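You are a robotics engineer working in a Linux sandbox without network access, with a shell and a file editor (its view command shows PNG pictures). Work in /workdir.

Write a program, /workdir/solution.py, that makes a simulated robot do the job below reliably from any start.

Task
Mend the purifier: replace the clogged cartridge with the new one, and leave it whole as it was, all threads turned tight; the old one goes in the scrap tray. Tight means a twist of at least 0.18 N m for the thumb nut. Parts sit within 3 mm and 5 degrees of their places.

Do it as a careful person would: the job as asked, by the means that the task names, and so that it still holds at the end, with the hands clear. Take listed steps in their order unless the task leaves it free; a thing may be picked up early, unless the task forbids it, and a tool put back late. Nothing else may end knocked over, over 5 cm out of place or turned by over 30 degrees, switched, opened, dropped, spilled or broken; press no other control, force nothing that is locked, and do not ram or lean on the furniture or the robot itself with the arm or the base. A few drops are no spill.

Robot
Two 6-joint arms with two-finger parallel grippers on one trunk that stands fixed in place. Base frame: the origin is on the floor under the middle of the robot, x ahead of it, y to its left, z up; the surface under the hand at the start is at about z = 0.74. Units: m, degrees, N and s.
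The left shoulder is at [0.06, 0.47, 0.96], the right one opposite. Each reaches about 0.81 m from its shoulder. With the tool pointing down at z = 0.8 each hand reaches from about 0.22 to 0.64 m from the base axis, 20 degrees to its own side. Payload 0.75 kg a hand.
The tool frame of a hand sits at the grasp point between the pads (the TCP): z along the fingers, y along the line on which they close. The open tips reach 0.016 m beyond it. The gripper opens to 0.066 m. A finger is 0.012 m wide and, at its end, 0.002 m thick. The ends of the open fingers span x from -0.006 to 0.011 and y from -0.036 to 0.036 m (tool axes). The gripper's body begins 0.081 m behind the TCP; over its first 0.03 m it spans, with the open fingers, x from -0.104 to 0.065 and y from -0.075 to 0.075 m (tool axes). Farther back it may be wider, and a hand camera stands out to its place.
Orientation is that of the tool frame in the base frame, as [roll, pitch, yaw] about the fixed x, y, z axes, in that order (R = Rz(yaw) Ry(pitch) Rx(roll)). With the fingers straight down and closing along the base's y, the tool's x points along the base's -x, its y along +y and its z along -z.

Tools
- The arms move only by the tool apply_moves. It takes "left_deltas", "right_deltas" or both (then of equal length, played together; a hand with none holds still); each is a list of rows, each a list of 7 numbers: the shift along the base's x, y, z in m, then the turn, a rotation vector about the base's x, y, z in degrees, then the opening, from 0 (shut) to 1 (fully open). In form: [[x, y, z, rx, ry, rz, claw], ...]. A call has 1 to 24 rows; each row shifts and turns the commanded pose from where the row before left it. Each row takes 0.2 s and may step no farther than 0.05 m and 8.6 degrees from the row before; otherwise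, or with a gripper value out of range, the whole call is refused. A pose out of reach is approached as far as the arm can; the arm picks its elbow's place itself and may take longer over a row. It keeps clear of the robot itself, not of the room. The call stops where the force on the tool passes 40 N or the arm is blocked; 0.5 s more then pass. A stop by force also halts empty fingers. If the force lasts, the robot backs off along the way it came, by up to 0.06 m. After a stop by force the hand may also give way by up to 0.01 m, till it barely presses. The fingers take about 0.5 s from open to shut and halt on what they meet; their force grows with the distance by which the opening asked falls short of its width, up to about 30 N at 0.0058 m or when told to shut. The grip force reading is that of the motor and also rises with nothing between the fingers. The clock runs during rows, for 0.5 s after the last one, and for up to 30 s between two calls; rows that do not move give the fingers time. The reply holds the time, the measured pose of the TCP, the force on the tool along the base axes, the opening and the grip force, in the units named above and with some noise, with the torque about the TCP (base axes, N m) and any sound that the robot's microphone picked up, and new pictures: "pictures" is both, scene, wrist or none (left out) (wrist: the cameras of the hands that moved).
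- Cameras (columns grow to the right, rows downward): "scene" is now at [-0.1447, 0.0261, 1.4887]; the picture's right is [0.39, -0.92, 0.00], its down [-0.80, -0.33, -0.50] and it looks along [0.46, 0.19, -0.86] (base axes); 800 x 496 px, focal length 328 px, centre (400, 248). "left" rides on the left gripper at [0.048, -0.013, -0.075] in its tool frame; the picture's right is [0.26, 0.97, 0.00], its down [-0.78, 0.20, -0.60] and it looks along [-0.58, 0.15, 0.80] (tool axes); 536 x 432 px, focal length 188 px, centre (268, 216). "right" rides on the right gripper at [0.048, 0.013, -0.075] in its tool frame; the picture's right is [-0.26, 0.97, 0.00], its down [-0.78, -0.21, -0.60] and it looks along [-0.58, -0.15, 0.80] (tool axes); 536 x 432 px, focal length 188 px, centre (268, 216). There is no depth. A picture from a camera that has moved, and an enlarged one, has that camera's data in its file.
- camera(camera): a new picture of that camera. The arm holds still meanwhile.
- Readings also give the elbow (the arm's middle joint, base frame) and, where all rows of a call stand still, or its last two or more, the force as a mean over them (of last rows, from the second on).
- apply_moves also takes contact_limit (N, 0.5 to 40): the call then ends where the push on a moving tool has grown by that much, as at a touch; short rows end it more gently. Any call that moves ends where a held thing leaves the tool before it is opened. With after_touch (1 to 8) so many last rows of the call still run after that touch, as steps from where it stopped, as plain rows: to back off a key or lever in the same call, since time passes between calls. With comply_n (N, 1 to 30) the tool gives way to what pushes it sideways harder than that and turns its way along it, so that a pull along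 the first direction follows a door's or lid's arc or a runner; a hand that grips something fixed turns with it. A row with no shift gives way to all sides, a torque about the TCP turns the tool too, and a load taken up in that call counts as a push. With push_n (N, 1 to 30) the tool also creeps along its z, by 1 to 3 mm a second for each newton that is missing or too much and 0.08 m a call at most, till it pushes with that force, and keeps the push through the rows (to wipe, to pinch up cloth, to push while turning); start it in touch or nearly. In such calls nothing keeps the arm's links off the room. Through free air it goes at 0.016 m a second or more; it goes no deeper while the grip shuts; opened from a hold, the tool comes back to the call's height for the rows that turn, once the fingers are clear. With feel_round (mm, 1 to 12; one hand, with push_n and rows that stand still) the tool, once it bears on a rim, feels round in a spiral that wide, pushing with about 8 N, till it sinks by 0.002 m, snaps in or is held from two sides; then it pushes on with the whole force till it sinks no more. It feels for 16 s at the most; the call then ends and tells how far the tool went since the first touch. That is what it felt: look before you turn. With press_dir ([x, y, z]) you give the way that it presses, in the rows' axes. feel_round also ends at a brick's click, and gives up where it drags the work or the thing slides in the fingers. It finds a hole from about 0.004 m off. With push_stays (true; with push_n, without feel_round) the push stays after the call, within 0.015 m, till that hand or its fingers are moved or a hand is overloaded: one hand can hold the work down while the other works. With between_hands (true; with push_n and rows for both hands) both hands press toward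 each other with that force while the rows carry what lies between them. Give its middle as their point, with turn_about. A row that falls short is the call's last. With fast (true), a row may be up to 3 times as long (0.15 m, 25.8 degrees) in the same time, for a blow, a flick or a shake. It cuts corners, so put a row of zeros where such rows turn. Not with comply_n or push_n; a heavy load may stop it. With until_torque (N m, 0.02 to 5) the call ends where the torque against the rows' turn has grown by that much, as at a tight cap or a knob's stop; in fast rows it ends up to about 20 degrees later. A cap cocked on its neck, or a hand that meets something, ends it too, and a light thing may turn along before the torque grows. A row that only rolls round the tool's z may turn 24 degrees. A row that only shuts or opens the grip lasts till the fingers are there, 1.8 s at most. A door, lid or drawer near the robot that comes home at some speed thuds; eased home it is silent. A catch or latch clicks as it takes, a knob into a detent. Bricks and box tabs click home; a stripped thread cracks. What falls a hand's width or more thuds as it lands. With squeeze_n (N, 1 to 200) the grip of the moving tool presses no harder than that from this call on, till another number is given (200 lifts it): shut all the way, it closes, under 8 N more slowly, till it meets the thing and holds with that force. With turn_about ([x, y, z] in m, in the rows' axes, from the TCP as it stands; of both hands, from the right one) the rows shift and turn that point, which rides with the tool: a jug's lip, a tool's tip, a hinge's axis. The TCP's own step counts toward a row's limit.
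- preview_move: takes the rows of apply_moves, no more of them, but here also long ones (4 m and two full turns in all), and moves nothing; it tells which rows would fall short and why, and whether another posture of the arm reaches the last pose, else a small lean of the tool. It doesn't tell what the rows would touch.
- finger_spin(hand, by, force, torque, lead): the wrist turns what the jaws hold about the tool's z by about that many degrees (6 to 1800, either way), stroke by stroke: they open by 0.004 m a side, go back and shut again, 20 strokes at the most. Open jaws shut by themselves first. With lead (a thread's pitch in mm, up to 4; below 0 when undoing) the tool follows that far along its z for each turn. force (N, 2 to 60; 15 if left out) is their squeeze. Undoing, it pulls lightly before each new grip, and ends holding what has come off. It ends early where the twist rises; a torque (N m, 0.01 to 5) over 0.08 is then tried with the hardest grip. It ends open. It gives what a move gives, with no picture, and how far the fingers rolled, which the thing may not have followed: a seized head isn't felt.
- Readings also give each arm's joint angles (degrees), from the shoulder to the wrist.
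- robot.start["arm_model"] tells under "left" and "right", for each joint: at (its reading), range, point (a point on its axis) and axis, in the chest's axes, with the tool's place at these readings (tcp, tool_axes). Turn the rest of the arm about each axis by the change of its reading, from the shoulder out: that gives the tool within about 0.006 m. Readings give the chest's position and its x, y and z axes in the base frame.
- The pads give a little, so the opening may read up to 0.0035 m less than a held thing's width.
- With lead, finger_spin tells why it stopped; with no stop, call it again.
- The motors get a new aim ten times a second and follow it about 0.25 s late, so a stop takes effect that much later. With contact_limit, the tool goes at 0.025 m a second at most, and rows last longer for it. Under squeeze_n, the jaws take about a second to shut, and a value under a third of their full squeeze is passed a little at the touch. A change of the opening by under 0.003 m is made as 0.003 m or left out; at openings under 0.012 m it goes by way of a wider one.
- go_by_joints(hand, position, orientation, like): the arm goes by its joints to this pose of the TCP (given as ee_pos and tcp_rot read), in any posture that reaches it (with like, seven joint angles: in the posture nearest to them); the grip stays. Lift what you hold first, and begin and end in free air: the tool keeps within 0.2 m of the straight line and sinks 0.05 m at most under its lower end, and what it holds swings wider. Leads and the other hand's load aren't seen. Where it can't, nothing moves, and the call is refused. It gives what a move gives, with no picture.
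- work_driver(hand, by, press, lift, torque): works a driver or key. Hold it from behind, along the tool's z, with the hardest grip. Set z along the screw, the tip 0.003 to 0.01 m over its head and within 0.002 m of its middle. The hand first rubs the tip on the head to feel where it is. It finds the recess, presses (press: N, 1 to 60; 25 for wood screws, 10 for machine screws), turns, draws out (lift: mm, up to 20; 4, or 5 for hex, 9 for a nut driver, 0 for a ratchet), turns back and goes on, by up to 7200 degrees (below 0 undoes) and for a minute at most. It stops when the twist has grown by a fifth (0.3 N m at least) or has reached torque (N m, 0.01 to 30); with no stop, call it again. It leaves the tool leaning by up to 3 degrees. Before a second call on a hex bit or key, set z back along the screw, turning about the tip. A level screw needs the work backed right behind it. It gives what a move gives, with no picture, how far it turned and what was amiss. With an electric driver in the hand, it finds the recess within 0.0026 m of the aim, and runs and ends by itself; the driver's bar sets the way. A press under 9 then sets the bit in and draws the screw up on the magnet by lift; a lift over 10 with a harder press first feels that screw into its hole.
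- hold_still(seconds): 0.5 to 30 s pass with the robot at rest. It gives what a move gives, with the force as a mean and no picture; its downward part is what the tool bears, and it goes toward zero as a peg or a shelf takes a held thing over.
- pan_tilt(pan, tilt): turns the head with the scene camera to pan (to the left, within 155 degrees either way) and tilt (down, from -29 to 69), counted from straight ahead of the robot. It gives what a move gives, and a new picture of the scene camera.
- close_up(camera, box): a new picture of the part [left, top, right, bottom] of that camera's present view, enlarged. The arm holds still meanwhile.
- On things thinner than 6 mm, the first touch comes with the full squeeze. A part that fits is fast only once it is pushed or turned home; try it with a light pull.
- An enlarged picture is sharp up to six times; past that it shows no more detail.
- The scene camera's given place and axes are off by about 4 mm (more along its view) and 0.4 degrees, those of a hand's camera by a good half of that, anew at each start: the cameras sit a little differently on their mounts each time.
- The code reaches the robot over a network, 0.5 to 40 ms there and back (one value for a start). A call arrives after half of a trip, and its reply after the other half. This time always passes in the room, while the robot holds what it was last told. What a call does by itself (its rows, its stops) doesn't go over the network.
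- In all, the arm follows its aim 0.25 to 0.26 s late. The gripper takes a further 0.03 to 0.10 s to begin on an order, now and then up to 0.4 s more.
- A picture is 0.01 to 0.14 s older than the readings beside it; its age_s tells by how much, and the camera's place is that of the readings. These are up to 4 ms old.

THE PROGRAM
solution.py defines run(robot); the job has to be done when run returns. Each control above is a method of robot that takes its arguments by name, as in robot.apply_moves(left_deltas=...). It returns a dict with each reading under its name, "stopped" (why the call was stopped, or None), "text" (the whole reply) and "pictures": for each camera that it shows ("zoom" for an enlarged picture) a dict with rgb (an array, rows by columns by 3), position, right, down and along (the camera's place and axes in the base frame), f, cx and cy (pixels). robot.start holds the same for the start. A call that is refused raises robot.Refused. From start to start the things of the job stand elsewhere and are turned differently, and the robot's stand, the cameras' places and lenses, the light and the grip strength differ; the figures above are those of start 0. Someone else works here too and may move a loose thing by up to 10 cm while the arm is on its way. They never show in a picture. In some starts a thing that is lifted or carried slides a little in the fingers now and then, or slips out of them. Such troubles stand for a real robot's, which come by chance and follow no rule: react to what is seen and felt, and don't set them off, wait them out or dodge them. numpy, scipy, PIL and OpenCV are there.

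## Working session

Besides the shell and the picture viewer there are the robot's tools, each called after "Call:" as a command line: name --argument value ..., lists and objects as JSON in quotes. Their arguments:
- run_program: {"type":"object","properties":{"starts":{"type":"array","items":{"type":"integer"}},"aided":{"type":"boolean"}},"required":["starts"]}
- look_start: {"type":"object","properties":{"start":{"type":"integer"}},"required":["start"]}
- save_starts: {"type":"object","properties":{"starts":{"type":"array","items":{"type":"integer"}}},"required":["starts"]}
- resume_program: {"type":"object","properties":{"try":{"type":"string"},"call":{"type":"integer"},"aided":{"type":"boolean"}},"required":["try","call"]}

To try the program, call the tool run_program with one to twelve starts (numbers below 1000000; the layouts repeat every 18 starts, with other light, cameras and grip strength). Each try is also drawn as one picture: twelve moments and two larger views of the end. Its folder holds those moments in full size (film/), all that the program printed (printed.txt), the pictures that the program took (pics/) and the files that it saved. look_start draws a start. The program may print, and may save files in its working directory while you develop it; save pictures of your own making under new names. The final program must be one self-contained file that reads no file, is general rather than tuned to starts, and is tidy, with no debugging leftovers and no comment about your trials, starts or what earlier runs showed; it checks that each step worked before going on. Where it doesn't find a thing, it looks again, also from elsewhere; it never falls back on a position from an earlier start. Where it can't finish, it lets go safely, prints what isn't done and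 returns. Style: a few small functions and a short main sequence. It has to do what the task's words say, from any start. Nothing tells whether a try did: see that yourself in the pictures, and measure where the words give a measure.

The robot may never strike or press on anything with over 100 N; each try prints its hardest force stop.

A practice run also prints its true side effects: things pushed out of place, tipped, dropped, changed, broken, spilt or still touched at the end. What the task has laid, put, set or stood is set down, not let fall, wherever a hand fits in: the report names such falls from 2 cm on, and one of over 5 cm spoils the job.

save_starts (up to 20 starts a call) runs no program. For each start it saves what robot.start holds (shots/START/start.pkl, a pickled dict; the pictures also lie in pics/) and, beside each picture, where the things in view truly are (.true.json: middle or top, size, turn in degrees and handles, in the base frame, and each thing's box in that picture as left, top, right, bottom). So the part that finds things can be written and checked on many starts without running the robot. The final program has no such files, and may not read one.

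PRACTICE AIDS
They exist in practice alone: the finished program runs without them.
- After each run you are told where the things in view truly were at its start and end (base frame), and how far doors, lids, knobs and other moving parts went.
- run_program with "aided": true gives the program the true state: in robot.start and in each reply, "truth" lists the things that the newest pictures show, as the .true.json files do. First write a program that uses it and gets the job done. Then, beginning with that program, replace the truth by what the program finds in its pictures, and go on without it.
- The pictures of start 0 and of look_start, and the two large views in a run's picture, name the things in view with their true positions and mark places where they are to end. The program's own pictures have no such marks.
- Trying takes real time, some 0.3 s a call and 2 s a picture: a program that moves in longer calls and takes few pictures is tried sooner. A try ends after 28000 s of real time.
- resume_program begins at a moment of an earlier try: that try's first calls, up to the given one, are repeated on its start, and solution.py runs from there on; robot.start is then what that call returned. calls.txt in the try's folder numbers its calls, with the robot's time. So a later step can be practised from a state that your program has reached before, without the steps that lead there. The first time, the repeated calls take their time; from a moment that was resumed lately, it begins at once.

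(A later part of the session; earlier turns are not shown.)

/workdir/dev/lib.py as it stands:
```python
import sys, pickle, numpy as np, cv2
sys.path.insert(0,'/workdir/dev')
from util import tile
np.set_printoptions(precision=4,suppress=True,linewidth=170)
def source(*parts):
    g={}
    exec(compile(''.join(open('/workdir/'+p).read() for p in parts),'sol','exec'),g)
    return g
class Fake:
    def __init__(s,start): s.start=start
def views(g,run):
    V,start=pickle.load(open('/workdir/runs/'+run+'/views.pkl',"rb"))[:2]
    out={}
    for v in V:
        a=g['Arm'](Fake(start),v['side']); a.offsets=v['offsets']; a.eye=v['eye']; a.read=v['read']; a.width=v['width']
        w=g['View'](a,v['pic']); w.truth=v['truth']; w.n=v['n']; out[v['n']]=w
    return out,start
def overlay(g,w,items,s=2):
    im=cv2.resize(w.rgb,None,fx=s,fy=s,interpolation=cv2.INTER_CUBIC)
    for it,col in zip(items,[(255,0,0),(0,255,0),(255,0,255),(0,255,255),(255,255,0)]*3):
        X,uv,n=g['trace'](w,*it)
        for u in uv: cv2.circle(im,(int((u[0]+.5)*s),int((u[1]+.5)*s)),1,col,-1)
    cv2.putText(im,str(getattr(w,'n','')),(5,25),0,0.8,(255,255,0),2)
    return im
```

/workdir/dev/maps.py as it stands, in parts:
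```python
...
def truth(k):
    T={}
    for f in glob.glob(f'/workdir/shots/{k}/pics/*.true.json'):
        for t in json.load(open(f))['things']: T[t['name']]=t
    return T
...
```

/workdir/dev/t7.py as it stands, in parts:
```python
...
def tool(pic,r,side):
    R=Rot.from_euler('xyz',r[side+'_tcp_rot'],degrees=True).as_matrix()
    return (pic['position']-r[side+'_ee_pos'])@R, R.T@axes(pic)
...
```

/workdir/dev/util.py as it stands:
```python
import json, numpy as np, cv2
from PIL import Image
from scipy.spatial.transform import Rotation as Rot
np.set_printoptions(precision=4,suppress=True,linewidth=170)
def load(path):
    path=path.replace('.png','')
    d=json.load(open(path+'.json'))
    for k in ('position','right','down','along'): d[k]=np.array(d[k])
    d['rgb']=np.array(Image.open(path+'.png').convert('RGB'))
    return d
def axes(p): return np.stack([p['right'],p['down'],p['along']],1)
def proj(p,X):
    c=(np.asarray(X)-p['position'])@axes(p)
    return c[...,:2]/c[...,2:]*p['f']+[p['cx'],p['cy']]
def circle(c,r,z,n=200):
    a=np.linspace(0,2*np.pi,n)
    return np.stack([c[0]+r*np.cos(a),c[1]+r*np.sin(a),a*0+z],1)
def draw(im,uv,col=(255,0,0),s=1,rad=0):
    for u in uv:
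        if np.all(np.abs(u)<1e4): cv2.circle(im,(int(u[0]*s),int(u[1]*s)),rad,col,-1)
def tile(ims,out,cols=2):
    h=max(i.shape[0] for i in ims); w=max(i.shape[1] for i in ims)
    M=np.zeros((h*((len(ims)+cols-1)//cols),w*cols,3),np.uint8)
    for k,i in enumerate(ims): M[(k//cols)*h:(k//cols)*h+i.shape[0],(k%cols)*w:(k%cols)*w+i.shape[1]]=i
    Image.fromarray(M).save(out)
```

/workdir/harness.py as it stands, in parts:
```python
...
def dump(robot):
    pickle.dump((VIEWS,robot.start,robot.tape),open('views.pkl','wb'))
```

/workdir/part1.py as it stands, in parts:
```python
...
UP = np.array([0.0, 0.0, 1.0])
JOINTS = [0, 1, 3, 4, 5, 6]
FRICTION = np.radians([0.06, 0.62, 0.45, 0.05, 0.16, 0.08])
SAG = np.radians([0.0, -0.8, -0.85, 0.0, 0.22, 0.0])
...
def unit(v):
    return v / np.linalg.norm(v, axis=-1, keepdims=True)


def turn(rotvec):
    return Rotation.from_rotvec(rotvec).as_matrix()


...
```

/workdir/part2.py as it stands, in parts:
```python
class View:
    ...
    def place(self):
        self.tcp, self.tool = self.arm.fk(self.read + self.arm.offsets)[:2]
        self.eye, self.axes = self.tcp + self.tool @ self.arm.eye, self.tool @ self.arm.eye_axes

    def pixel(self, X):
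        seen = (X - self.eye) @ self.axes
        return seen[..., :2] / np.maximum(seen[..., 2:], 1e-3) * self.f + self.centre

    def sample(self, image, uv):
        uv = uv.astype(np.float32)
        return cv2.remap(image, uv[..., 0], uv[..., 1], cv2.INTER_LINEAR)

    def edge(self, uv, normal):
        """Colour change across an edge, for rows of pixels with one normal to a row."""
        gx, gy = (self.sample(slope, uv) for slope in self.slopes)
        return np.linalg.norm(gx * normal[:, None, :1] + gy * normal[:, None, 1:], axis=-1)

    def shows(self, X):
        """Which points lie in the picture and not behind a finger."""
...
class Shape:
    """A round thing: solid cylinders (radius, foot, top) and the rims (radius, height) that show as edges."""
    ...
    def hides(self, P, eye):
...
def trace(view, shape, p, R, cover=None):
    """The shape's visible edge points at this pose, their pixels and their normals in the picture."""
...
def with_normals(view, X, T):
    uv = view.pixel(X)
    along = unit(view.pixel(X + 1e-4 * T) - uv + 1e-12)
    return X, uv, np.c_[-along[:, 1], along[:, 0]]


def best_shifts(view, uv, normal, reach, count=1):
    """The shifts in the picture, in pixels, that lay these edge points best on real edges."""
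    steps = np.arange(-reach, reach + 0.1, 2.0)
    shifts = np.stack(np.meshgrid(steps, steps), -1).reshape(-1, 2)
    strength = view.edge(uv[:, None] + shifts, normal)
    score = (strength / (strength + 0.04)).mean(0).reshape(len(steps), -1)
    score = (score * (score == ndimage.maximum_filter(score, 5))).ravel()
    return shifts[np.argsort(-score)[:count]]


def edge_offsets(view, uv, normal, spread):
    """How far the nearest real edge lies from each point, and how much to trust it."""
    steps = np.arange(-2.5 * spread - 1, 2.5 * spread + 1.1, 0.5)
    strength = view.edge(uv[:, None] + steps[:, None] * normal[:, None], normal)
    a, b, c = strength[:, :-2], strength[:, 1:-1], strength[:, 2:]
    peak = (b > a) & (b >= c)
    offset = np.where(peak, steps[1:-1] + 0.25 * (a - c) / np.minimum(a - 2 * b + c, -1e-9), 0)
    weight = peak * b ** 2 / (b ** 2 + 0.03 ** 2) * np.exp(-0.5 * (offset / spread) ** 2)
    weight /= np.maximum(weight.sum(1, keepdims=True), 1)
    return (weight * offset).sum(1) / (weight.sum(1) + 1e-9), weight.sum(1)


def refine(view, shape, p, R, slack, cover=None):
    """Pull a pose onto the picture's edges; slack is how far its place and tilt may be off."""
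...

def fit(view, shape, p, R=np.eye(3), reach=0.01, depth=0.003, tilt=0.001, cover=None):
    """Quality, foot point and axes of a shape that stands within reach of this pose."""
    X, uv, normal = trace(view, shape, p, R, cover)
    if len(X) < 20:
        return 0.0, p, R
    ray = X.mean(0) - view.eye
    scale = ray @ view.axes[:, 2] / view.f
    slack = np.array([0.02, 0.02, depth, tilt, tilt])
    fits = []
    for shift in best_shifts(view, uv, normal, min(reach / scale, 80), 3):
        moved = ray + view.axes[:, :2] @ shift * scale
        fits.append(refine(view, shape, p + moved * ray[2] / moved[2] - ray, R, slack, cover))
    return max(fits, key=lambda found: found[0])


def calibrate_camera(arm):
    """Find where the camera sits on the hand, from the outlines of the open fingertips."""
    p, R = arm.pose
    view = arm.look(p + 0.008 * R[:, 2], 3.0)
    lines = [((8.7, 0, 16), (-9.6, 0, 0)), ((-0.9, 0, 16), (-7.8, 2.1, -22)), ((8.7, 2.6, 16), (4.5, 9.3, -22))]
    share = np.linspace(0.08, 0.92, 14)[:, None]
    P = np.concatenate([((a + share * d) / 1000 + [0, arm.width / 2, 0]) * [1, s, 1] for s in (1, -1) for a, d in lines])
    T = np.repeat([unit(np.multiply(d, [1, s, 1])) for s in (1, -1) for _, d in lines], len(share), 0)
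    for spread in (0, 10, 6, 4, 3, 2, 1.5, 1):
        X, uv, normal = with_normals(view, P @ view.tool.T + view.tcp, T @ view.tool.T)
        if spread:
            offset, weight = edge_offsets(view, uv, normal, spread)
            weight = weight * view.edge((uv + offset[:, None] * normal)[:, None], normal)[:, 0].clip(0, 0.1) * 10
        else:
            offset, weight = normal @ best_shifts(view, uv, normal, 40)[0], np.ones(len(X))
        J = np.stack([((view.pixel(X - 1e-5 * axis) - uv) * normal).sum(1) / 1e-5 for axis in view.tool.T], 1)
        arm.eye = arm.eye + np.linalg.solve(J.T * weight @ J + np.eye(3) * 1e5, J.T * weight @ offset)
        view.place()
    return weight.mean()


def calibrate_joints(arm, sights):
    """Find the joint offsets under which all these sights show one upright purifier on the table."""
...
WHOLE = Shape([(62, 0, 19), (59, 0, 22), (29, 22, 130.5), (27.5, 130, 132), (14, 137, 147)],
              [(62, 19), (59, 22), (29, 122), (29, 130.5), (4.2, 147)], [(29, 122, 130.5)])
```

```bash
cd /workdir/dev && cat > t34.py <<'E'
from lib import *
from maps import truth
g=source('part1.py','part2.py'); ims=[]
for k in (0,6,8):
    V,start=views(g,f'009_start{k}'); c=np.array(truth(k)['thumb nut']['centre']); c[2]=.74
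    for w in list(V.values())[-4:]:
        q,p,Q=g['fit'](w,g['WHOLE'],c,reach=.025,depth=.02,tilt=.1); print(k,w.n,q,p,Q[:,2],np.degrees(w.read))
        ims.append(overlay(g,w,[(g['WHOLE'],p,Q)],1))
tile(ims,'/workdir/pics/a.png',4)
V,start=views(g,f'009_start4'); print([np.degrees(w.read[2]) for w in V.values()])
print(pickle.load(open('/workdir/runs/009_start4/views.pkl','rb'))[2][-1][2]['left_joint angles'])
E
python3 t34.py
```

```text
0 18 0.7672804404000586 [0.5128 0.2014 0.7358] [-0.0293 -0.0554  0.998 ] [32.2698 21.8766 72.3523 -0.0921 86.2619 -0.1538]
0 20 0.5590037999037597 [0.509  0.2001 0.7337] [-0.0195 -0.0163  0.9997] [ 28.2067  27.1824  71.6355  -0.3781  81.5294 -38.3333]
0 22 0.7472120213203692 [0.5132 0.1976 0.738 ] [-0.0286 -0.0516  0.9983] [36.3458 27.6482 71.0711  0.2141 81.4816 38.3639]
0 24 0.4596918490188477 [0.5095 0.1973 0.7354] [ 0.0086 -0.0093  0.9999] [32.5493 32.3689 67.8371 -0.2603 80.0193  0.2751]
6 18 0.634301497670476 [ 0.4183 -0.0708  0.7325] [-0.0015  0.0444  0.999 ] [50.3723 27.2895 63.2435 -0.4031 89.9142  0.3924]
6 20 0.7158631737887577 [ 0.4195 -0.0682  0.7349] [-0.0065  0.0599  0.9982] [53.4785 32.3161 63.1746  0.204  84.8441 38.0651]
6 22 0.5802495522689666 [ 0.416  -0.0688  0.7333] [-0.0057  0.0271  0.9996] [ 45.9902  32.0673  63.6738  -0.4396  84.5724 -38.6613]
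6 24 0.6539055920829091 [ 0.4175 -0.0677  0.7349] [-0.0057  0.0559  0.9984] [49.7914 37.3233 59.34   -0.1108 83.4277  0.1283]
8 18 0.5769613978938153 [0.4205 0.1219 0.7294] [ 0.0009 -0.0295  0.9996] [46.2653 20.5768 74.0831 -0.0782 86.0418  0.023 ]
8 20 0.5673773621880657 [0.4175 0.1185 0.7329] [ 0.0043 -0.0449  0.999 ] [ 42.1608  25.402   74.6662  -0.1681  79.9167 -38.3543]
8 22 0.5498536541122135 [0.4236 0.1207 0.7326] [-0.008  -0.0451  0.999 ] [50.4921 25.3251 74.1334  0.1585 80.2377 38.2606]
8 24 0.45300910871401995 [0.4206 0.1178 0.7357] [ 0.0095 -0.0393  0.9992] [46.2434 30.5025 70.689  -0.017  78.48   -0.1352]
[np.float64(100.66472789062522), np.float64(100.66472789062522), np.float64(62.77370626606957), np.float64(92.2661979199729), np.float64(101.02870682561257), np.float64(101.02870682561257), np.float64(64.57607698831302), np.float64(91.61517308481359), np.float64(51.478052534620524), np.float64(51.49510867105889), np.float64(50.509213818935415), np.float64(44.795257334195504)]
[41.8, 56.9, 0.0, 26.8, 0.4, 97.1, -4.0]
```

View /workdir/pics/a.png

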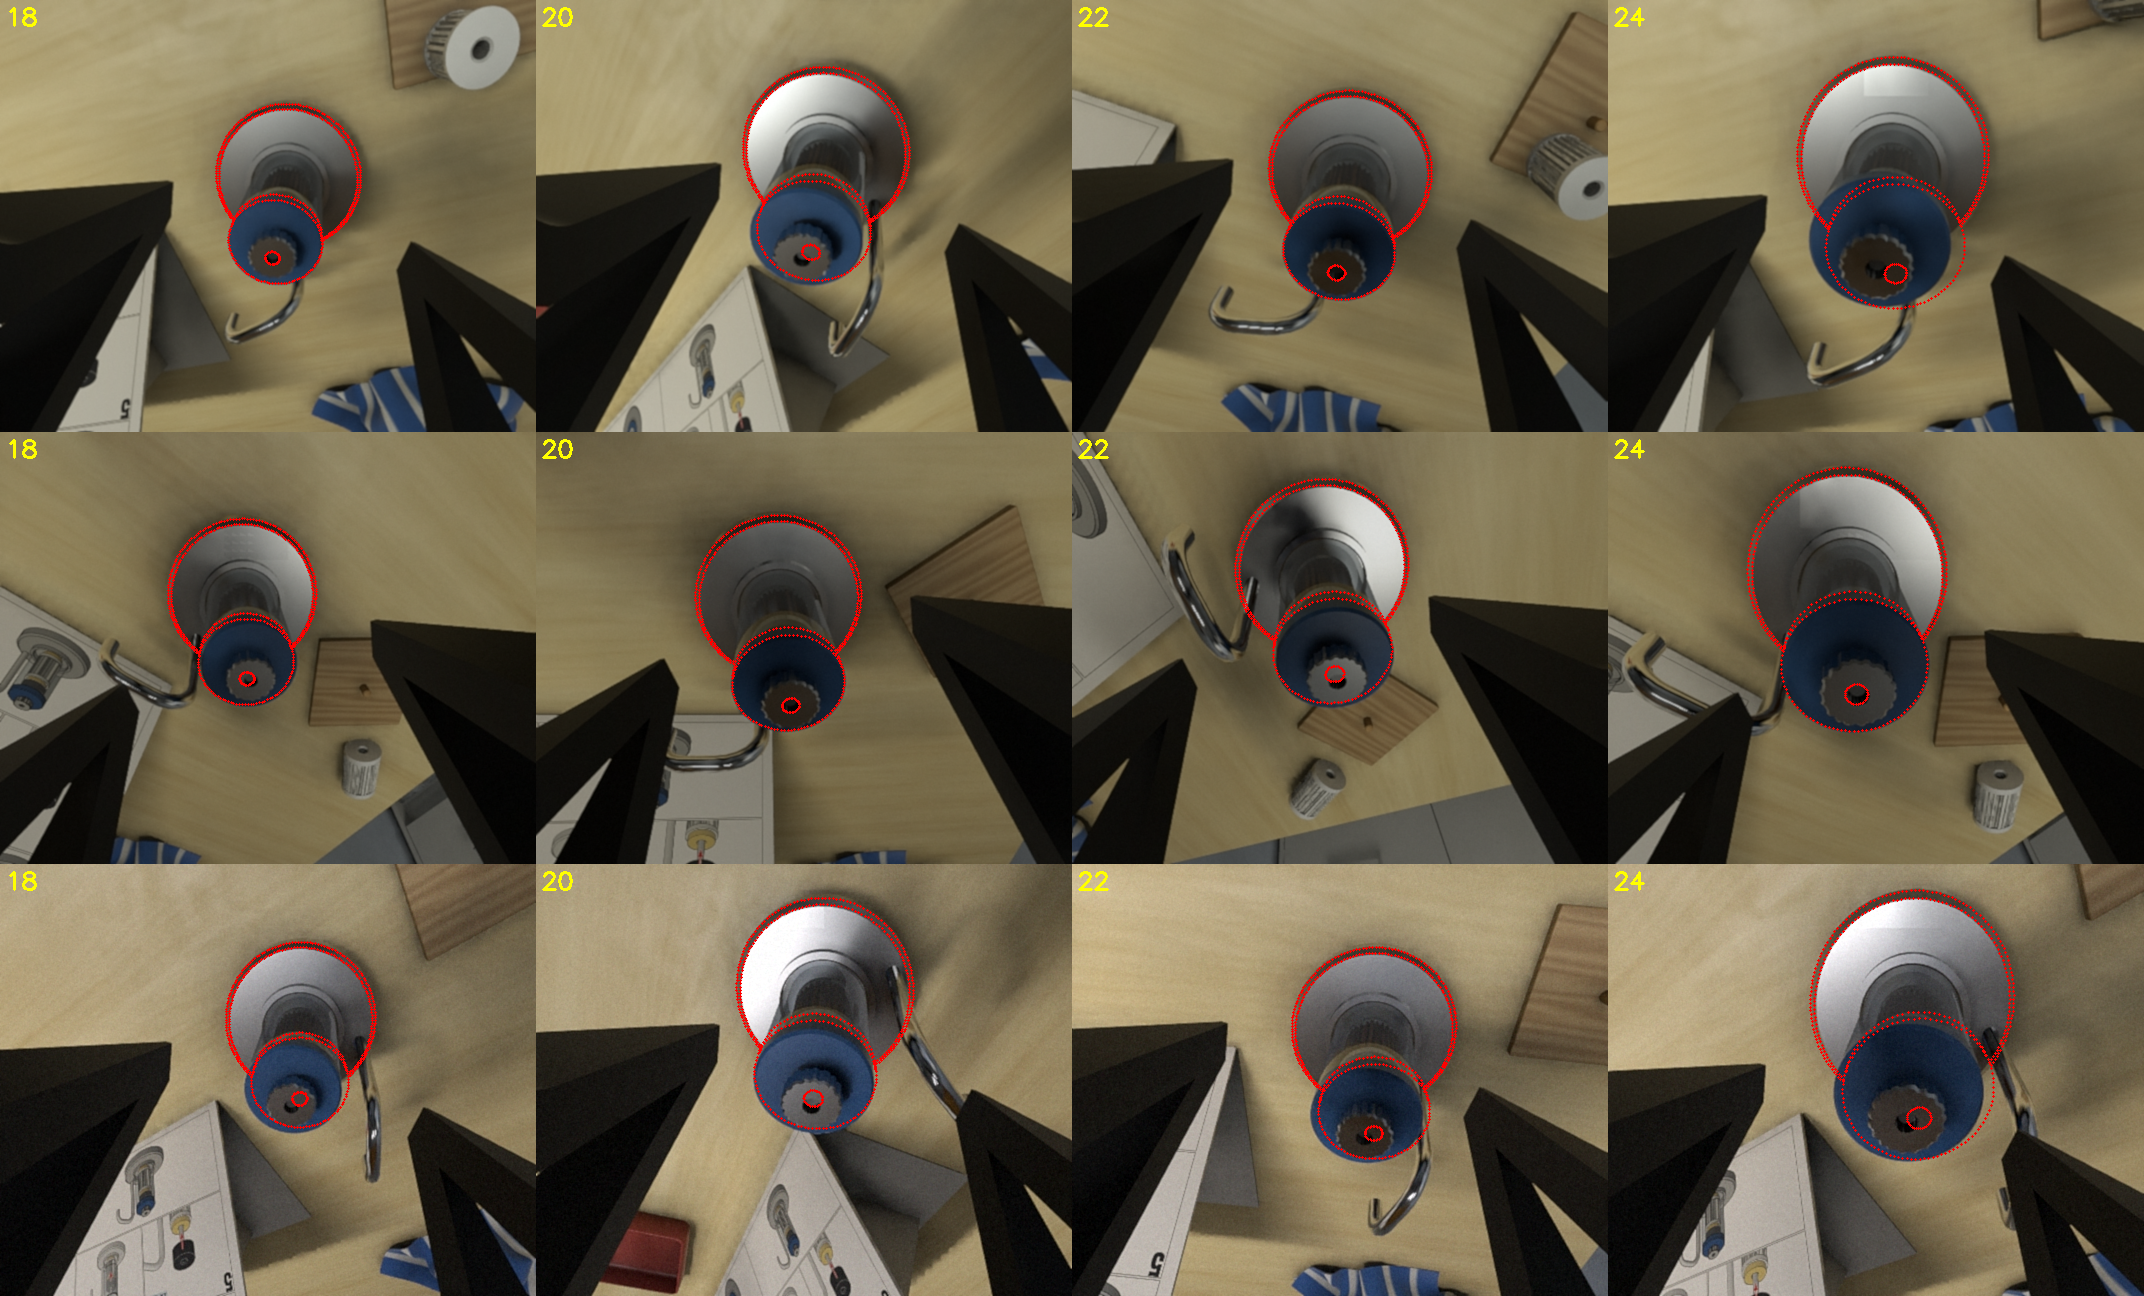

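```bash
cd /workdir/dev && cat > t35.py <<'E'
from lib import *
from maps import truth
from scipy import ndimage
g=source('part1.py','part2.py'); ims=[]
xs,ys=np.arange(.15,.65,.004),np.arange(-.56,.56,.004)
G=np.stack([*np.meshgrid(xs,ys,indexing='ij'),np.full((len(xs),len(ys)),.74)],-1)
for k in (0,3,6,8,9,11):
    V,start=views(g,f'009_start{k}'); V=list(V.values()); S=V[1:4]+V[5:8]
    row=[]; free=0
    for w in (S[1],S[4]):
        sh=w.shows(G); uv=w.pixel(G); col=w.sample(w.rgb,uv)*sh[...,None]
        L=w.sample(w.log,uv); ch=np.stack([L[...,0]-L[...,1],L[...,2]-L[...,1]],-1)
        near=sh&(G[...,0]>.25)&(G[...,0]<.45)&(G[...,1]>-.4)&(G[...,1]<.25)
        ref=np.median(ch[near],0); d=ch-ref; print(k,ref)
        vis=np.stack([128+d[...,0]*900,128+d[...,1]*400,128+d[...,1]*400],-1).clip(0,255).astype(np.uint8)*sh[...,None]
        row+=[col[::-1,::-1],vis[::-1,::-1].astype(np.uint8)]
    ims+=[cv2.resize(r,None,fx=1.7,fy=1.7) for r in row]
tile(ims,'/workdir/pics/a.png',4)
E
python3 t35.py
```

```text
0 [ 0.0783 -0.2932]
0 [ 0.0742 -0.2885]
3 [ 0.0978 -0.2638]
3 [ 0.089  -0.2689]
6 [ 0.0739 -0.2941]
6 [ 0.0865 -0.2947]
8 [ 0.0957 -0.2382]
8 [ 0.0722 -0.2422]
9 [ 0.0611 -0.2465]
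9 [ 0.0619 -0.2265]
11 [ 0.0451 -0.2179]
11 [ 0.1004 -0.1999]
```

View /workdir/pics/a.png

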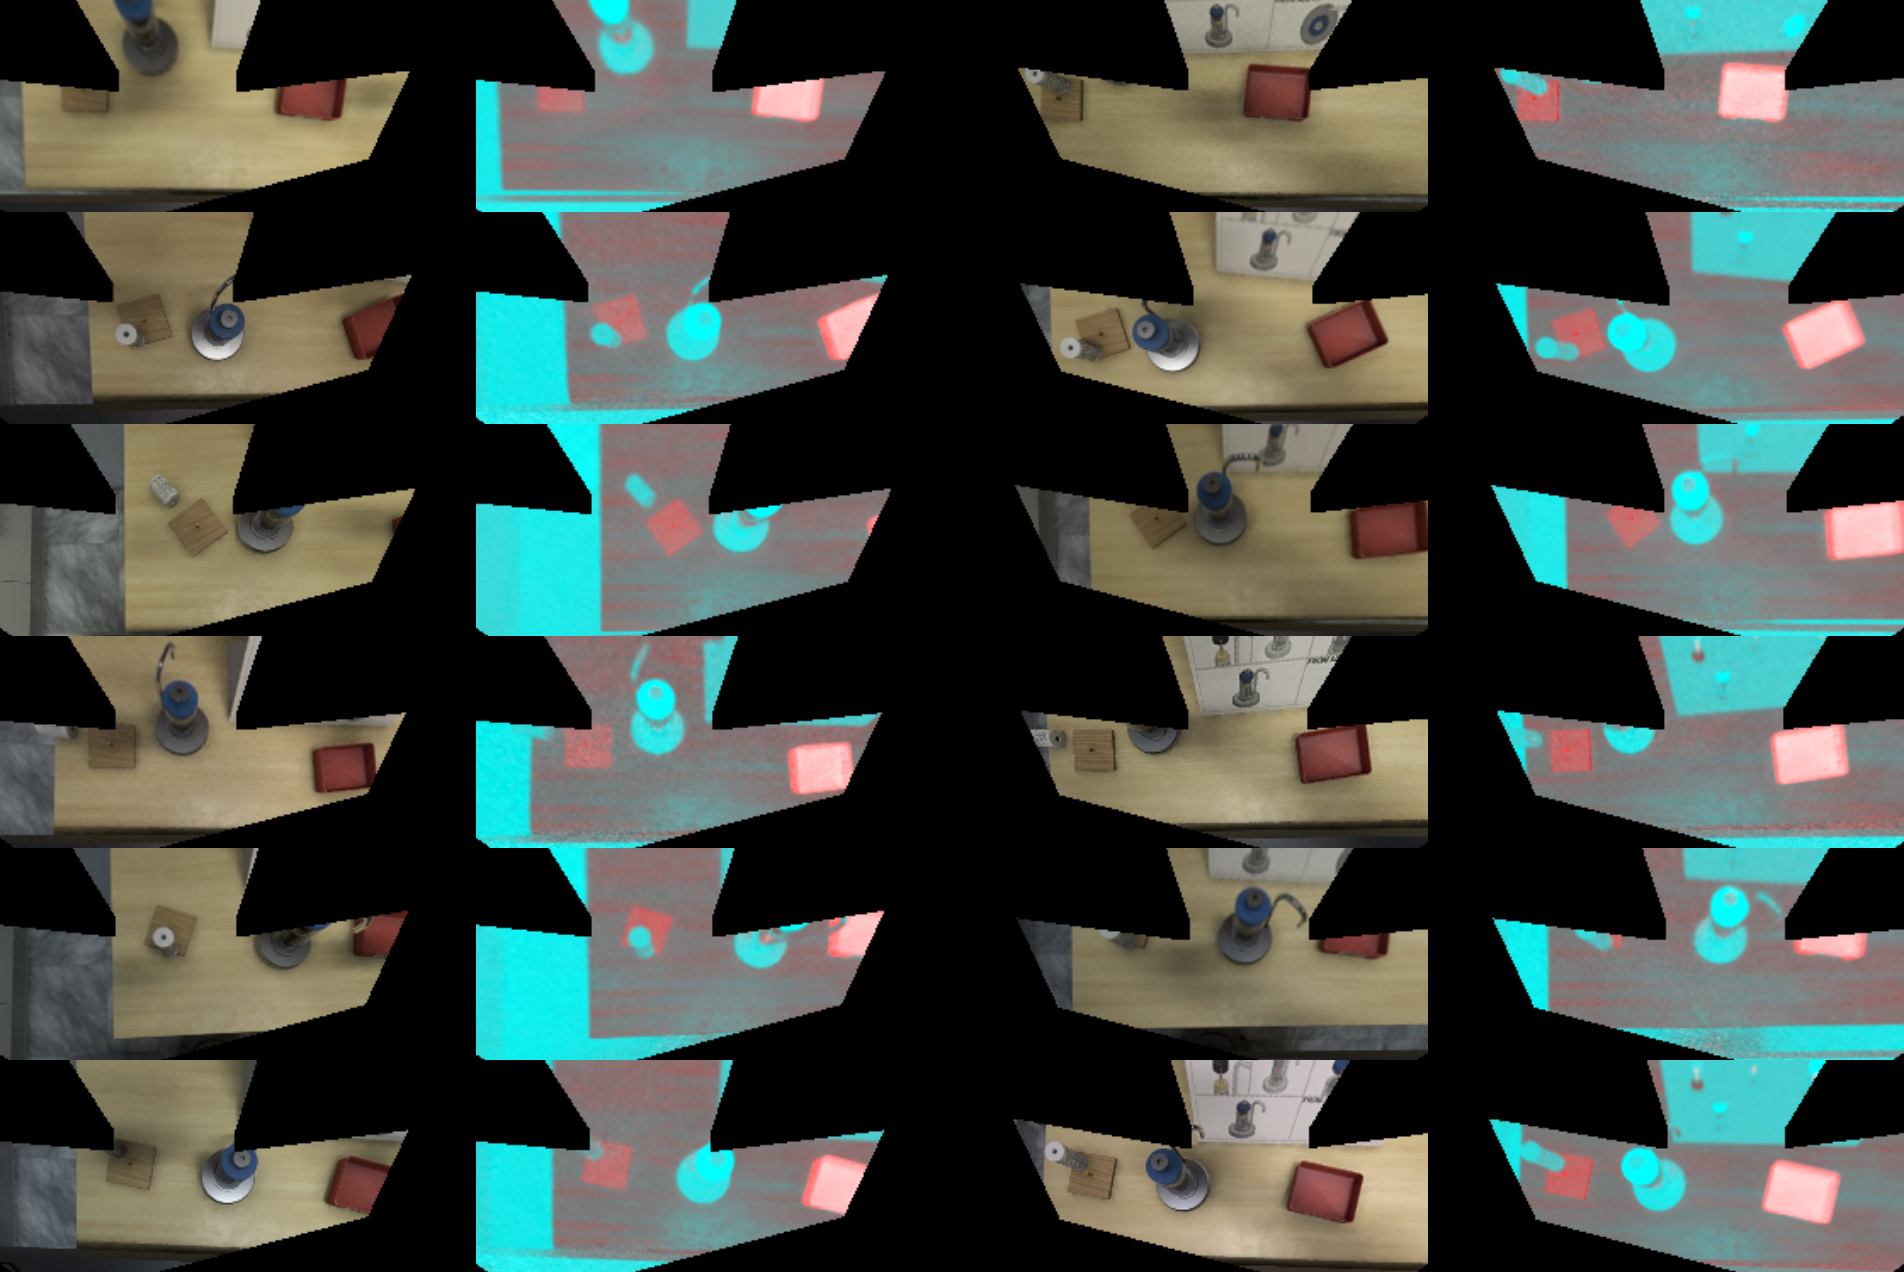

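```bash
cd /workdir && python3 - <<'E'
s=open('part1.py').read()
s=s.replace("FRICTION = np.radians([0.06, 0.62, 0.45, 0.05, 0.16, 0.08])","FRICTION = np.radians([0.06, 0.72, 0.5, 0.1, 0.22, 0.1])")
open('part1.py','w').write(s)
s=open('part2.py').read()
a=s.index("def fit(view"); b=s.index("def calibrate_camera")
s=s[:a]+'''def fit(view, shape, p, R=np.eye(3), reach=0.01, depth=0.003, tilt=0.001, cover=None):
    """Quality, foot point and axes of a shape that stands within reach of this pose and about at its level."""
    level = UP if view.tool[2, 2] < -0.7 else view.tool[:, 2]
    middle = p + R[:, 2] * shape.rims[:, 1].mean()
    ray = middle - view.eye
    scale = ray @ view.axes[:, 2] / view.f
    slack = np.r_[0.02 + (depth - 0.02) * np.abs(level), tilt, tilt]
    steps = int(min(depth * shape.rims[:, 0].max() / scale / abs(ray @ level) + 0.5, 3))
    starts = []
    for stretch in 1 + np.arange(-steps, steps + 1) / max(steps, 1) * depth / (ray @ level):
        X, uv, normal = trace(view, shape, p + (stretch - 1) * ray, R, cover)
        for score, shift in best_shifts(view, uv, normal, min(reach / scale, 80)) if len(X) >= 20 else []:
            moved = ray + view.axes[:, :2] @ shift * scale
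            starts.append((score, p + moved * stretch * (ray @ level) / (moved @ level) - ray))
    starts.sort(key=lambda start: -start[0])
    fits = [refine(view, shape, start, R, slack, cover) for _, start in starts[:4]]
    return max(fits, key=lambda found: found[0], default=(0.0, p, R))


'''+s[b:]
a=s.index("def best_shifts"); b=s.index("def edge_offsets")
s=s[:a]+'''def best_shifts(view, uv, normal, reach):
    """Scores and shifts in the picture, in pixels, that lay these edge points best on real edges."""
    steps = np.arange(-reach, reach + 0.1, 2.0)
    shifts = np.stack(np.meshgrid(steps, steps), -1).reshape(-1, 2)
    strength = view.edge(uv[::2, None] + shifts, normal[::2])
    score = (strength / (strength + 0.04)).mean(0).reshape(len(steps), -1)
    score = (score * (score == ndimage.maximum_filter(score, 5))).ravel()
    return [(score[best], shifts[best]) for best in np.argsort(-score)[:3]]


'''+s[b:]
s=s.replace("best_shifts(view, uv, normal, 40)[0],","best_shifts(view, uv, normal, 40)[0][1],")
open('part2.py','w').write(s)
E
cd dev && cat > t36.py <<'E'
from lib import *
from maps import truth
import time
g=source('part1.py','part2.py'); globals().update({k:v for k,v in g.items() if k[0]!='_'}); ims=[]
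SOL=[(62,0,19),(59,0,22),(29,22,130.5),(27.5,130,132),(14,137,147)]
FOOT=Shape(SOL,[(62,19),(59,22)]); HEAD=Shape(SOL,[(29,122),(29,130.5),(4.2,147)],[(29,122,130.5)])
def sight(w,c):
    foot=fit(w,FOOT,c,reach=.03,depth=.01)[1]; head=fit(w,HEAD,c,reach=.03,depth=.01)[1]+UP*.13
    return refine(w,WHOLE,foot,turn(np.cross(UP,unit(head-foot))),np.array([.02,.02,.02,.1,.1]))
out={}
for k in range(12):
    V,start=views(g,f'009_start{k}'); T=truth(k)['thumb nut']; c=np.array(T['centre']); c[2]=.74; S=[]; t=time.time()
    for w in list(V.values())[-4:]:
        q,p,Q=sight(w,c); print(k,w.n,round(q,2),p,Q[:,2]); S.append((w,p,Q))
    a=w.arm; c2=calibrate_joints(a,S); print('   ',c2-c,np.degrees(a.offsets),round(time.time()-t,1))
    res=[]
    for w,p,Q in S:
        w.arm.offsets=a.offsets; w.place(); q,p,Q=fit(w,WHOLE,c2,reach=.003,depth=.003,tilt=.02); res.append(np.r_[(p+Q[:,2]*.13-c2-UP*.13)*1000,Q[:2,2]*1000].round(1).tolist())
    print('   ',res); out[k]=(a.offsets,c2)
pickle.dump(out,open('cal009.pkl','wb'))
E
python3 t36.py
```

```text
0 18 0.77 [0.5128 0.2014 0.7358] [-0.0293 -0.0555  0.998 ]
0 20 0.75 [0.5089 0.2009 0.7345] [-0.0289 -0.0577  0.9979]
0 22 0.75 [0.5132 0.1977 0.738 ] [-0.0286 -0.0517  0.9983]
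0 24 0.75 [0.5102 0.1978 0.7368] [-0.0301 -0.0552  0.998 ]
    [-0.0038 -0.0125 -0.    ] [ 0.0209  0.0517 -0.7592  3.6077  0.3785  1.0196] 1.9
    [[0.4, 0.0, -0.5, 0.8, -0.2], [-0.2, 0.3, 0.5, -3.6, -0.7], [0.2, 0.0, -0.6, 4.9, 1.2], [-0.5, -0.4, 0.4, -0.5, -0.5]]
1 18 0.83 [0.3549 0.0262 0.739 ] [-0.0016  0.0343  0.9994]
1 20 0.79 [0.3556 0.0271 0.7396] [-0.0035  0.0302  0.9995]
1 22 0.77 [0.3533 0.0281 0.7376] [0.0016 0.0355 0.9994]
1 24 0.78 [0.3532 0.0277 0.7383] [-0.0014  0.0345  0.9994]
    [-0.0024  0.0009 -0.0009] [ 0.0045  0.2206 -0.6979 -1.0954  2.0969 -1.5029] 1.5
    [[0.2, 0.1, -0.2, -0.3, -0.0], [-0.2, 0.0, 0.2, 0.0, -3.7], [0.6, 0.0, -0.3, 0.7, 1.8], [-0.6, -0.2, 0.1, 0.2, 0.4]]
2 18 0.82 [ 0.363  -0.0237  0.7362] [ 0.0499 -0.0186  0.9986]
2 20 0.77 [ 0.3652 -0.0264  0.7351] [ 0.0483 -0.0165  0.9987]
2 22 0.76 [ 0.3657 -0.0237  0.7392] [ 0.0485 -0.021   0.9986]
2 24 0.73 [ 0.3667 -0.0258  0.7376] [ 0.0468 -0.0197  0.9987]
    [ 0.0112 -0.0071  0.0003] [-0.0003  0.2119 -0.866  -2.9108 -0.0481  0.3949] 1.5
    [[0.1, 0.3, -0.6, 1.2, 0.3], [0.1, -0.1, -0.1, -1.4, -0.7], [-0.1, 0.2, 0.2, 1.5, 1.1], [-0.1, -0.4, 0.3, -1.5, -0.8]]
3 18 0.83 [0.3541 0.0439 0.7325] [-0.0687 -0.048   0.9965]
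3 20 0.78 [0.3485 0.0442 0.7299] [-0.0653 -0.0546  0.9964]
3 22 0.83 [0.3519 0.0396 0.7354] [-0.07   -0.0407  0.9967]
3 24 0.61 [0.3482 0.0404 0.7317] [-0.0694 -0.0319  0.9971]
    [-0.0106 -0.0113  0.0001] [ 0.0616 -0.6181 -0.531   4.7925  0.9772 -0.3914] 1.4
    [[0.0, 0.1, -0.1, 0.3, -1.2], [-0.2, -0.6, 0.8, -0.7, -3.5], [0.3, -0.1, 0.0, 1.7, 0.3], [0.0, -0.4, 0.7, 0.1, -1.2]]
4 18 0.79 [0.4795 0.0848 0.7359] [ 0.0202 -0.0083  0.9998]
4 20 0.77 [0.4782 0.0861 0.7379] [ 0.0208 -0.0071  0.9998]
4 22 0.75 [0.4836 0.0852 0.737 ] [ 0.0184 -0.0088  0.9998]
4 24 0.75 [0.482 0.086 0.738] [ 0.0184 -0.0077  0.9998]
    [ 0.0063  0.     -0.0001] [ 0.0178  0.418  -1.1049 -0.4635 -0.4225  3.2659] 1.4
    [[0.3, -0.2, -0.8, 0.5, -0.0], [-0.8, -0.3, 0.3, 0.8, -0.2], [1.0, 0.6, -0.1, -0.5, 0.3], [-0.4, 0.0, 0.3, -1.4, 0.4]]
5 18 0.83 [0.3696 0.1309 0.7379] [-0.0234 -0.021   0.9995]
5 20 0.78 [0.366  0.1315 0.7375] [-0.0211 -0.0214  0.9995]
5 22 0.76 [0.3707 0.1288 0.7397] [-0.0237 -0.0201  0.9995]
5 24 0.79 [0.3678 0.1292 0.7389] [-0.0231 -0.02    0.9995]
    [-0.0002 -0.0079 -0.0004] [-0.0016  0.7199 -1.2708  1.835   0.4749  1.5164] 1.4
    [[0.4, 0.2, -0.1, -0.4, 0.3], [-0.5, 0.1, 0.2, -0.2, 1.2], [0.5, 0.1, -0.0, 1.0, -1.2], [-0.4, -0.6, 0.0, -0.3, 0.5]]
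6 18 0.8 [ 0.4183 -0.0711  0.7329] [-0.0048  0.0607  0.9981]
6 20 0.72 [ 0.4195 -0.0683  0.7349] [-0.0065  0.0602  0.9982]
6 22 0.77 [ 0.4159 -0.0695  0.7332] [-0.0037  0.0605  0.9982]
6 24 0.75 [ 0.4175 -0.0678  0.7349] [-0.0066  0.0597  0.9982]
    [0.0033 0.0068 0.0003] [-0.0031 -0.0728 -0.8457  2.4231 -1.568   0.8726] 1.4
    [[0.0, 0.1, -0.4, 0.7, 0.3], [0.2, -0.0, -0.5, 2.4, 0.5], [0.0, -0.0, 0.9, -2.7, -0.2], [-0.4, -0.1, 0.3, -1.4, -0.4]]
7 18 0.82 [0.4072 0.092  0.737 ] [-0.0234 -0.0407  0.9989]
7 20 0.79 [0.4036 0.0932 0.7363] [-0.0215 -0.0457  0.9987]
7 22 0.77 [0.4083 0.0886 0.7391] [-0.024  -0.0356  0.9991]
7 24 0.77 [0.406  0.0903 0.7379] [-0.0233 -0.0402  0.9989]
    [-0.0017 -0.0099  0.0002] [-0.0139  0.232  -0.7863  2.5205 -0.4127  2.3074] 1.4
    [[0.3, -0.1, -0.2, 0.4, -0.3], [-0.3, 0.1, 0.2, -1.5, -3.7], [0.3, 0.1, 0.0, 1.7, 3.3], [-0.2, -0.2, 0.0, -0.1, 0.4]]
8 18 0.79 [0.42   0.1229 0.7319] [ 0.0081 -0.0769  0.997 ]
8 20 0.63 [0.4171 0.1195 0.7319] [ 0.0169 -0.0958  0.9953]
8 22 0.76 [0.423  0.1211 0.7349] [ 0.0061 -0.0792  0.9968]
8 24 0.75 [0.4205 0.1186 0.7348] [ 0.0079 -0.0773  0.997 ]
    [ 0.0092 -0.0118 -0.0001] [ 0.0553  0.44   -1.6197  2.6935 -2.4832  0.0018] 1.5
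    [[-0.3, -0.3, 0.0, -2.2, 1.5], [-0.7, -0.3, 1.4, -5.8, 2.6], [0.4, 0.6, -0.3, 1.4, -0.6], [-0.0, 0.5, 0.1, -2.6, 0.8]]
9 18 0.77 [ 0.4284 -0.1289  0.7361] [0.0195 0.0046 0.9998]
9 20 0.76 [ 0.4307 -0.1289  0.7374] [0.0173 0.0005 0.9999]
9 22 0.77 [ 0.4273 -0.1292  0.7382] [0.0177 0.0057 0.9998]
9 24 0.73 [ 0.4291 -0.1292  0.7382] [0.0163 0.0019 0.9999]
    [0.0087 0.0024 0.0007] [ 0.0153  1.0222 -2.1139 -0.5563  0.2319  1.4415] 1.3
    [[0.6, -0.1, -0.7, 1.8, 0.9], [0.9, -0.1, 0.1, -0.0, -4.2], [-0.7, 0.1, 0.3, 0.2, 3.6], [-0.8, 0.0, -0.1, -0.7, -1.9]]
10 18 0.8 [0.4775 0.1271 0.7352] [0.0064 0.0066 1.    ]
10 20 0.75 [0.4763 0.1254 0.7361] [0.0083 0.0057 0.9999]
10 22 0.72 [0.477  0.1295 0.7356] [0.0074 0.0051 1.    ]
10 24 0.74 [0.4767 0.1271 0.7364] [0.0059 0.0064 1.    ]
    [ 0.0057 -0.0027 -0.0001] [-0.0196  0.928  -2.3303 -0.517   1.2934 -1.3976] 1.4
    [[0.3, -0.1, -0.2, -0.6, 0.8], [-1.0, -1.1, -0.1, 2.1, -0.6], [0.7, 1.1, 0.1, -0.1, -0.1], [-0.2, 0.1, 0.2, -0.9, 0.3]]
11 18 0.83 [0.3646 0.0232 0.7384] [-0.0599 -0.0094  0.9982]
11 20 0.79 [0.3608 0.0271 0.736 ] [-0.0589 -0.014   0.9982]
11 22 0.8 [0.3643 0.0209 0.7397] [-0.06   -0.0059  0.9982]
11 24 0.78 [0.3616 0.024  0.7377] [-0.0604 -0.0094  0.9981]
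    [-0.0116 -0.0097 -0.0004] [ 0.0036  0.1753 -0.7567  3.2722  1.8447  2.7591] 1.4
    [[0.0, -0.1, -0.2, 0.4, 0.3], [-0.1, 0.1, 0.2, -0.3, -0.4], [0.5, 0.2, -0.2, 0.5, -0.0], [-0.3, -0.1, 0.1, -0.5, -0.0]]
```

```bash
cd /workdir/dev && cat > t37.py <<'E'
from lib import *
from maps import truth
g=source('part1.py','part2.py'); globals().update({k:v for k,v in g.items() if k[0]!='_'}); ims=[]
cal=pickle.load(open('cal009.pkl','rb'))
a=np.linspace(0,np.pi,14)
SP=np.r_[[(0,50,z) for z in range(26,95,8)],np.c_[36-36*np.cos(a),0*a+50,95+36*np.sin(a)],[(72,50,87)]]/1000
for k in (0,6,9):
    V,start=views(g,f'009_start{k}'); T=truth(k)['thumb nut']; off,c=cal[k]
    for w in list(V.values())[-4:-1]:
        w.arm.offsets=off; w.place(); im=w.rgb.copy()
        for u in w.pixel(SP@turn(UP*np.radians(T['yaw'])).T+c): cv2.circle(im,(int(u[0]+.5),int(u[1]+.5)),2,(255,0,0),-1)
        ims.append(im)
tile(ims,'/workdir/pics/a.png',3)
E
python3 t37.py
```

```text
(no output)
```

View /workdir/pics/a.png

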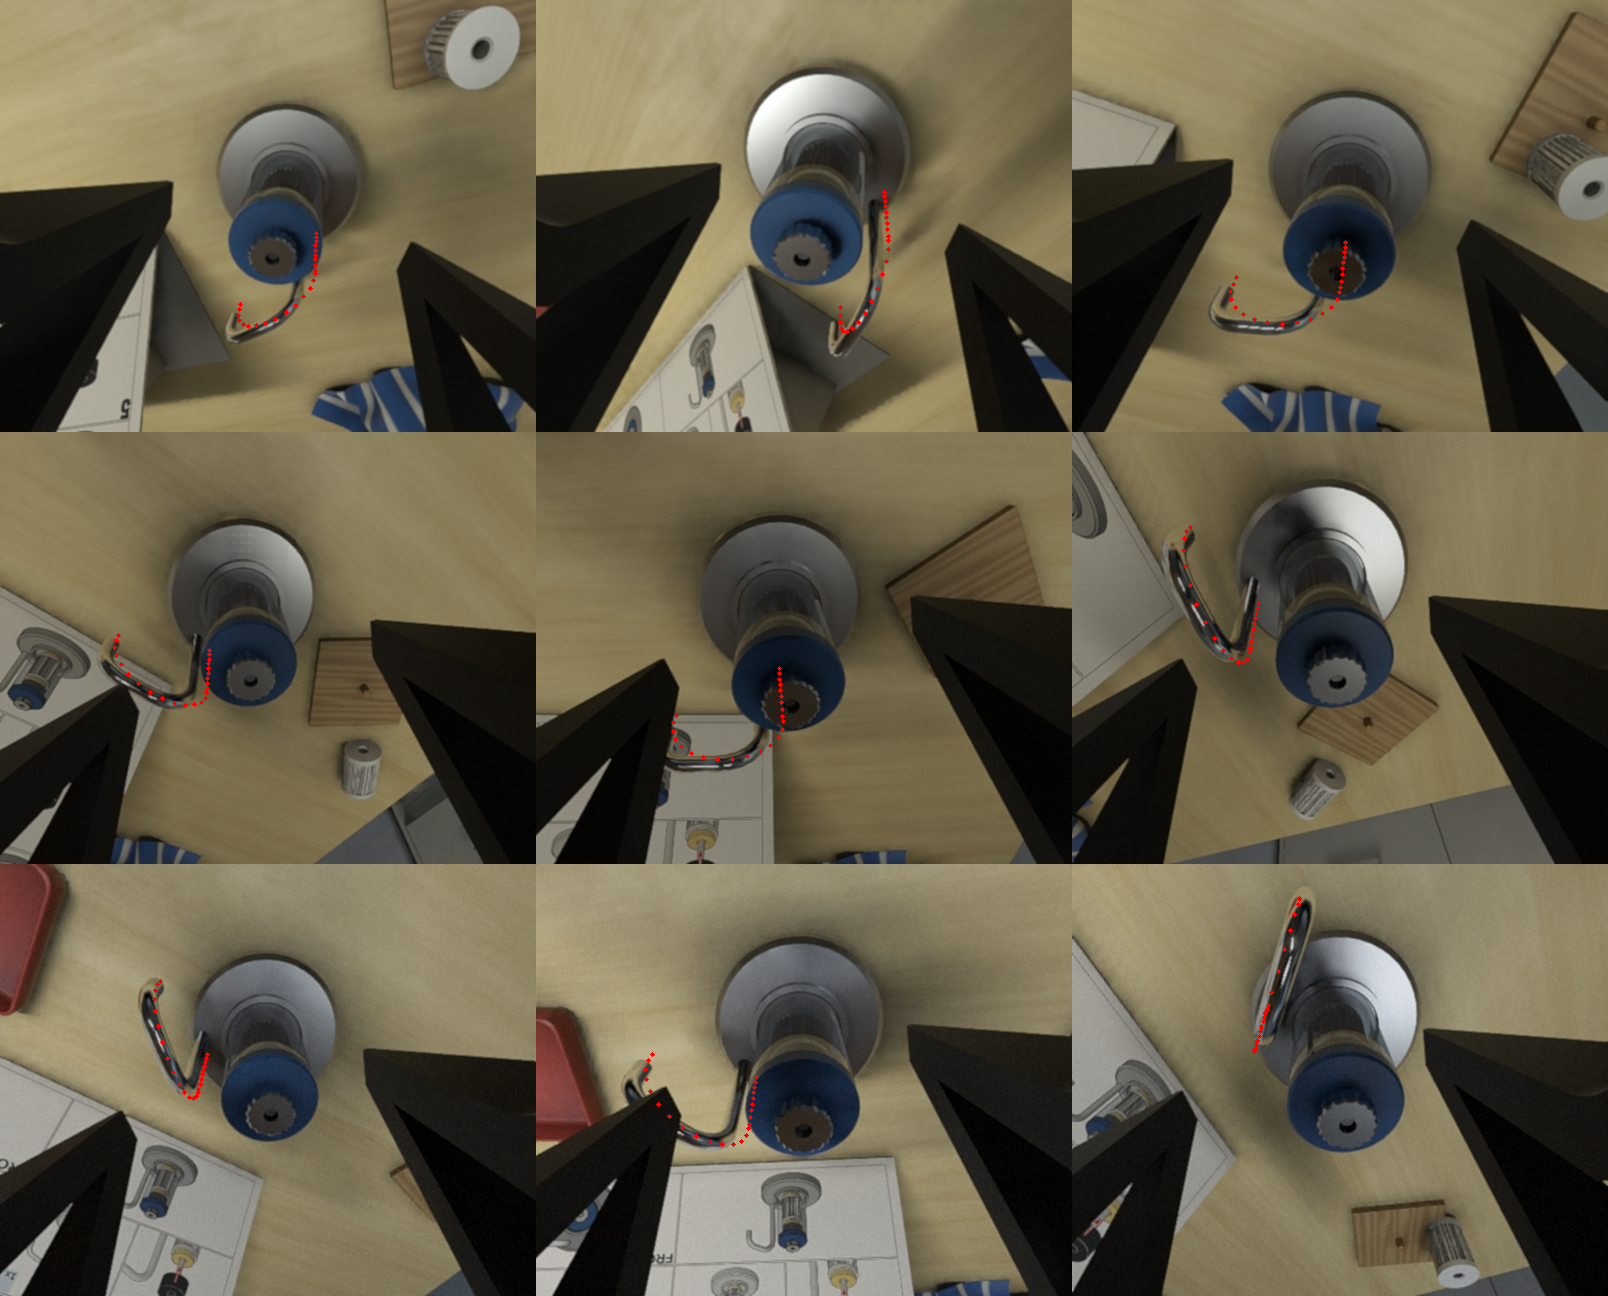

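```bash
cd /workdir/dev && cat > t38.py <<'E'
from lib import *
from maps import truth
from scipy.optimize import minimize
g=source('part1.py','part2.py'); globals().update({k:v for k,v in g.items() if k[0]!='_'}); ims=[]
cal=pickle.load(open('cal009.pkl','rb'))
def path(x):
    x0,y0,x1,y1,za,zt,ze=x; a=np.linspace(0,np.pi,17); s=(1-np.cos(a))/2
    return np.r_[[(x0,y0,z) for z in np.linspace(30,za-6,8)],np.c_[x0+(x1-x0)*s,y0+(y1-y0)*s,za+(zt-za)*np.sin(a)],[(x1,y1,ze)]]/1000
def score(views,c,SP,yaw):
    X=SP@turn(UP*yaw).T+c; T=unit(np.gradient(X,axis=0)); tot=0
    for w in views:
        keep=w.shows(X)&~WHOLE.hides(X-c,w.eye-c)
        if keep.sum()<2: continue
        _,uv,n=with_normals(w,X[keep],T[keep]); r=.004*w.f/((X[keep]-w.eye)@w.axes[:,2])
        pts=uv[:,None]+n[:,None]*(r[:,None]*np.linspace(-1,1,13))[...,None]
        e=w.edge(pts,n).mean(1)-w.edge(pts,n[:,::-1]*[1,-1]).mean(1); tot+=(e/(np.abs(e)+.05)).sum()
    return tot
D=[]
for k in range(12):
    V,start=views(g,f'009_start{k}'); T=truth(k)['thumb nut']; off,c=cal[k]; W=list(V.values())[-4:]
    for w in W: w.arm.offsets=off; w.place()
    D.append((W,c,np.radians(T['yaw'])))
r=minimize(lambda x:-sum(score(W,c,path(np.r_[x,x[4]-5]),y) for W,c,y in D),[15,44,73,50,105,131],method='Powell',options=dict(xtol=.3,maxfev=300,direc=np.eye(6)*3)); print(r.x,r.fun)
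SP=path(np.r_[r.x,r.x[4]-5])
for W,c,y in D:
    ys=np.radians(np.arange(-180,180,2.)); s=np.array([score(W,c,SP,a) for a in ys]); b=s.argmax(); far=np.abs((ys-ys[b]+np.pi)%(2*np.pi)-np.pi)>.3
    print(np.degrees(y).round(),np.degrees(ys[b]).round(),s[b].round(1),s[far].max().round(1))
for W,c,y in D[::3]:
  for w in W[:3]:
    im=w.rgb.copy()
    for u in w.pixel(SP@turn(UP*y).T+c): cv2.circle(im,(int(u[0]+.5),int(u[1]+.5)),2,(255,0,0),-1)
    ims.append(cv2.resize(im,None,fx=.7,fy=.7))
tile(ims,'/workdir/pics/a.png',4)
E
python3 t38.py
```

```text
[ 14.5618  46.8704  72.446   45.7517 111.8974 137.5634] -635.8738647147148
-75.0 -76.0 54.0 9.2
-126.0 -124.0 49.6 15.9
-63.0 -64.0 54.7 10.9
-55.0 -58.0 66.5 24.4
-138.0 -136.0 40.0 9.7
-131.0 -130.0 51.7 12.0
-92.0 -92.0 54.8 14.4
-118.0 -118.0 50.8 13.1
-24.0 -24.0 52.0 11.3
-139.0 -138.0 63.0 17.5
-113.0 -112.0 45.9 9.5
-75.0 -72.0 57.3 13.1
```

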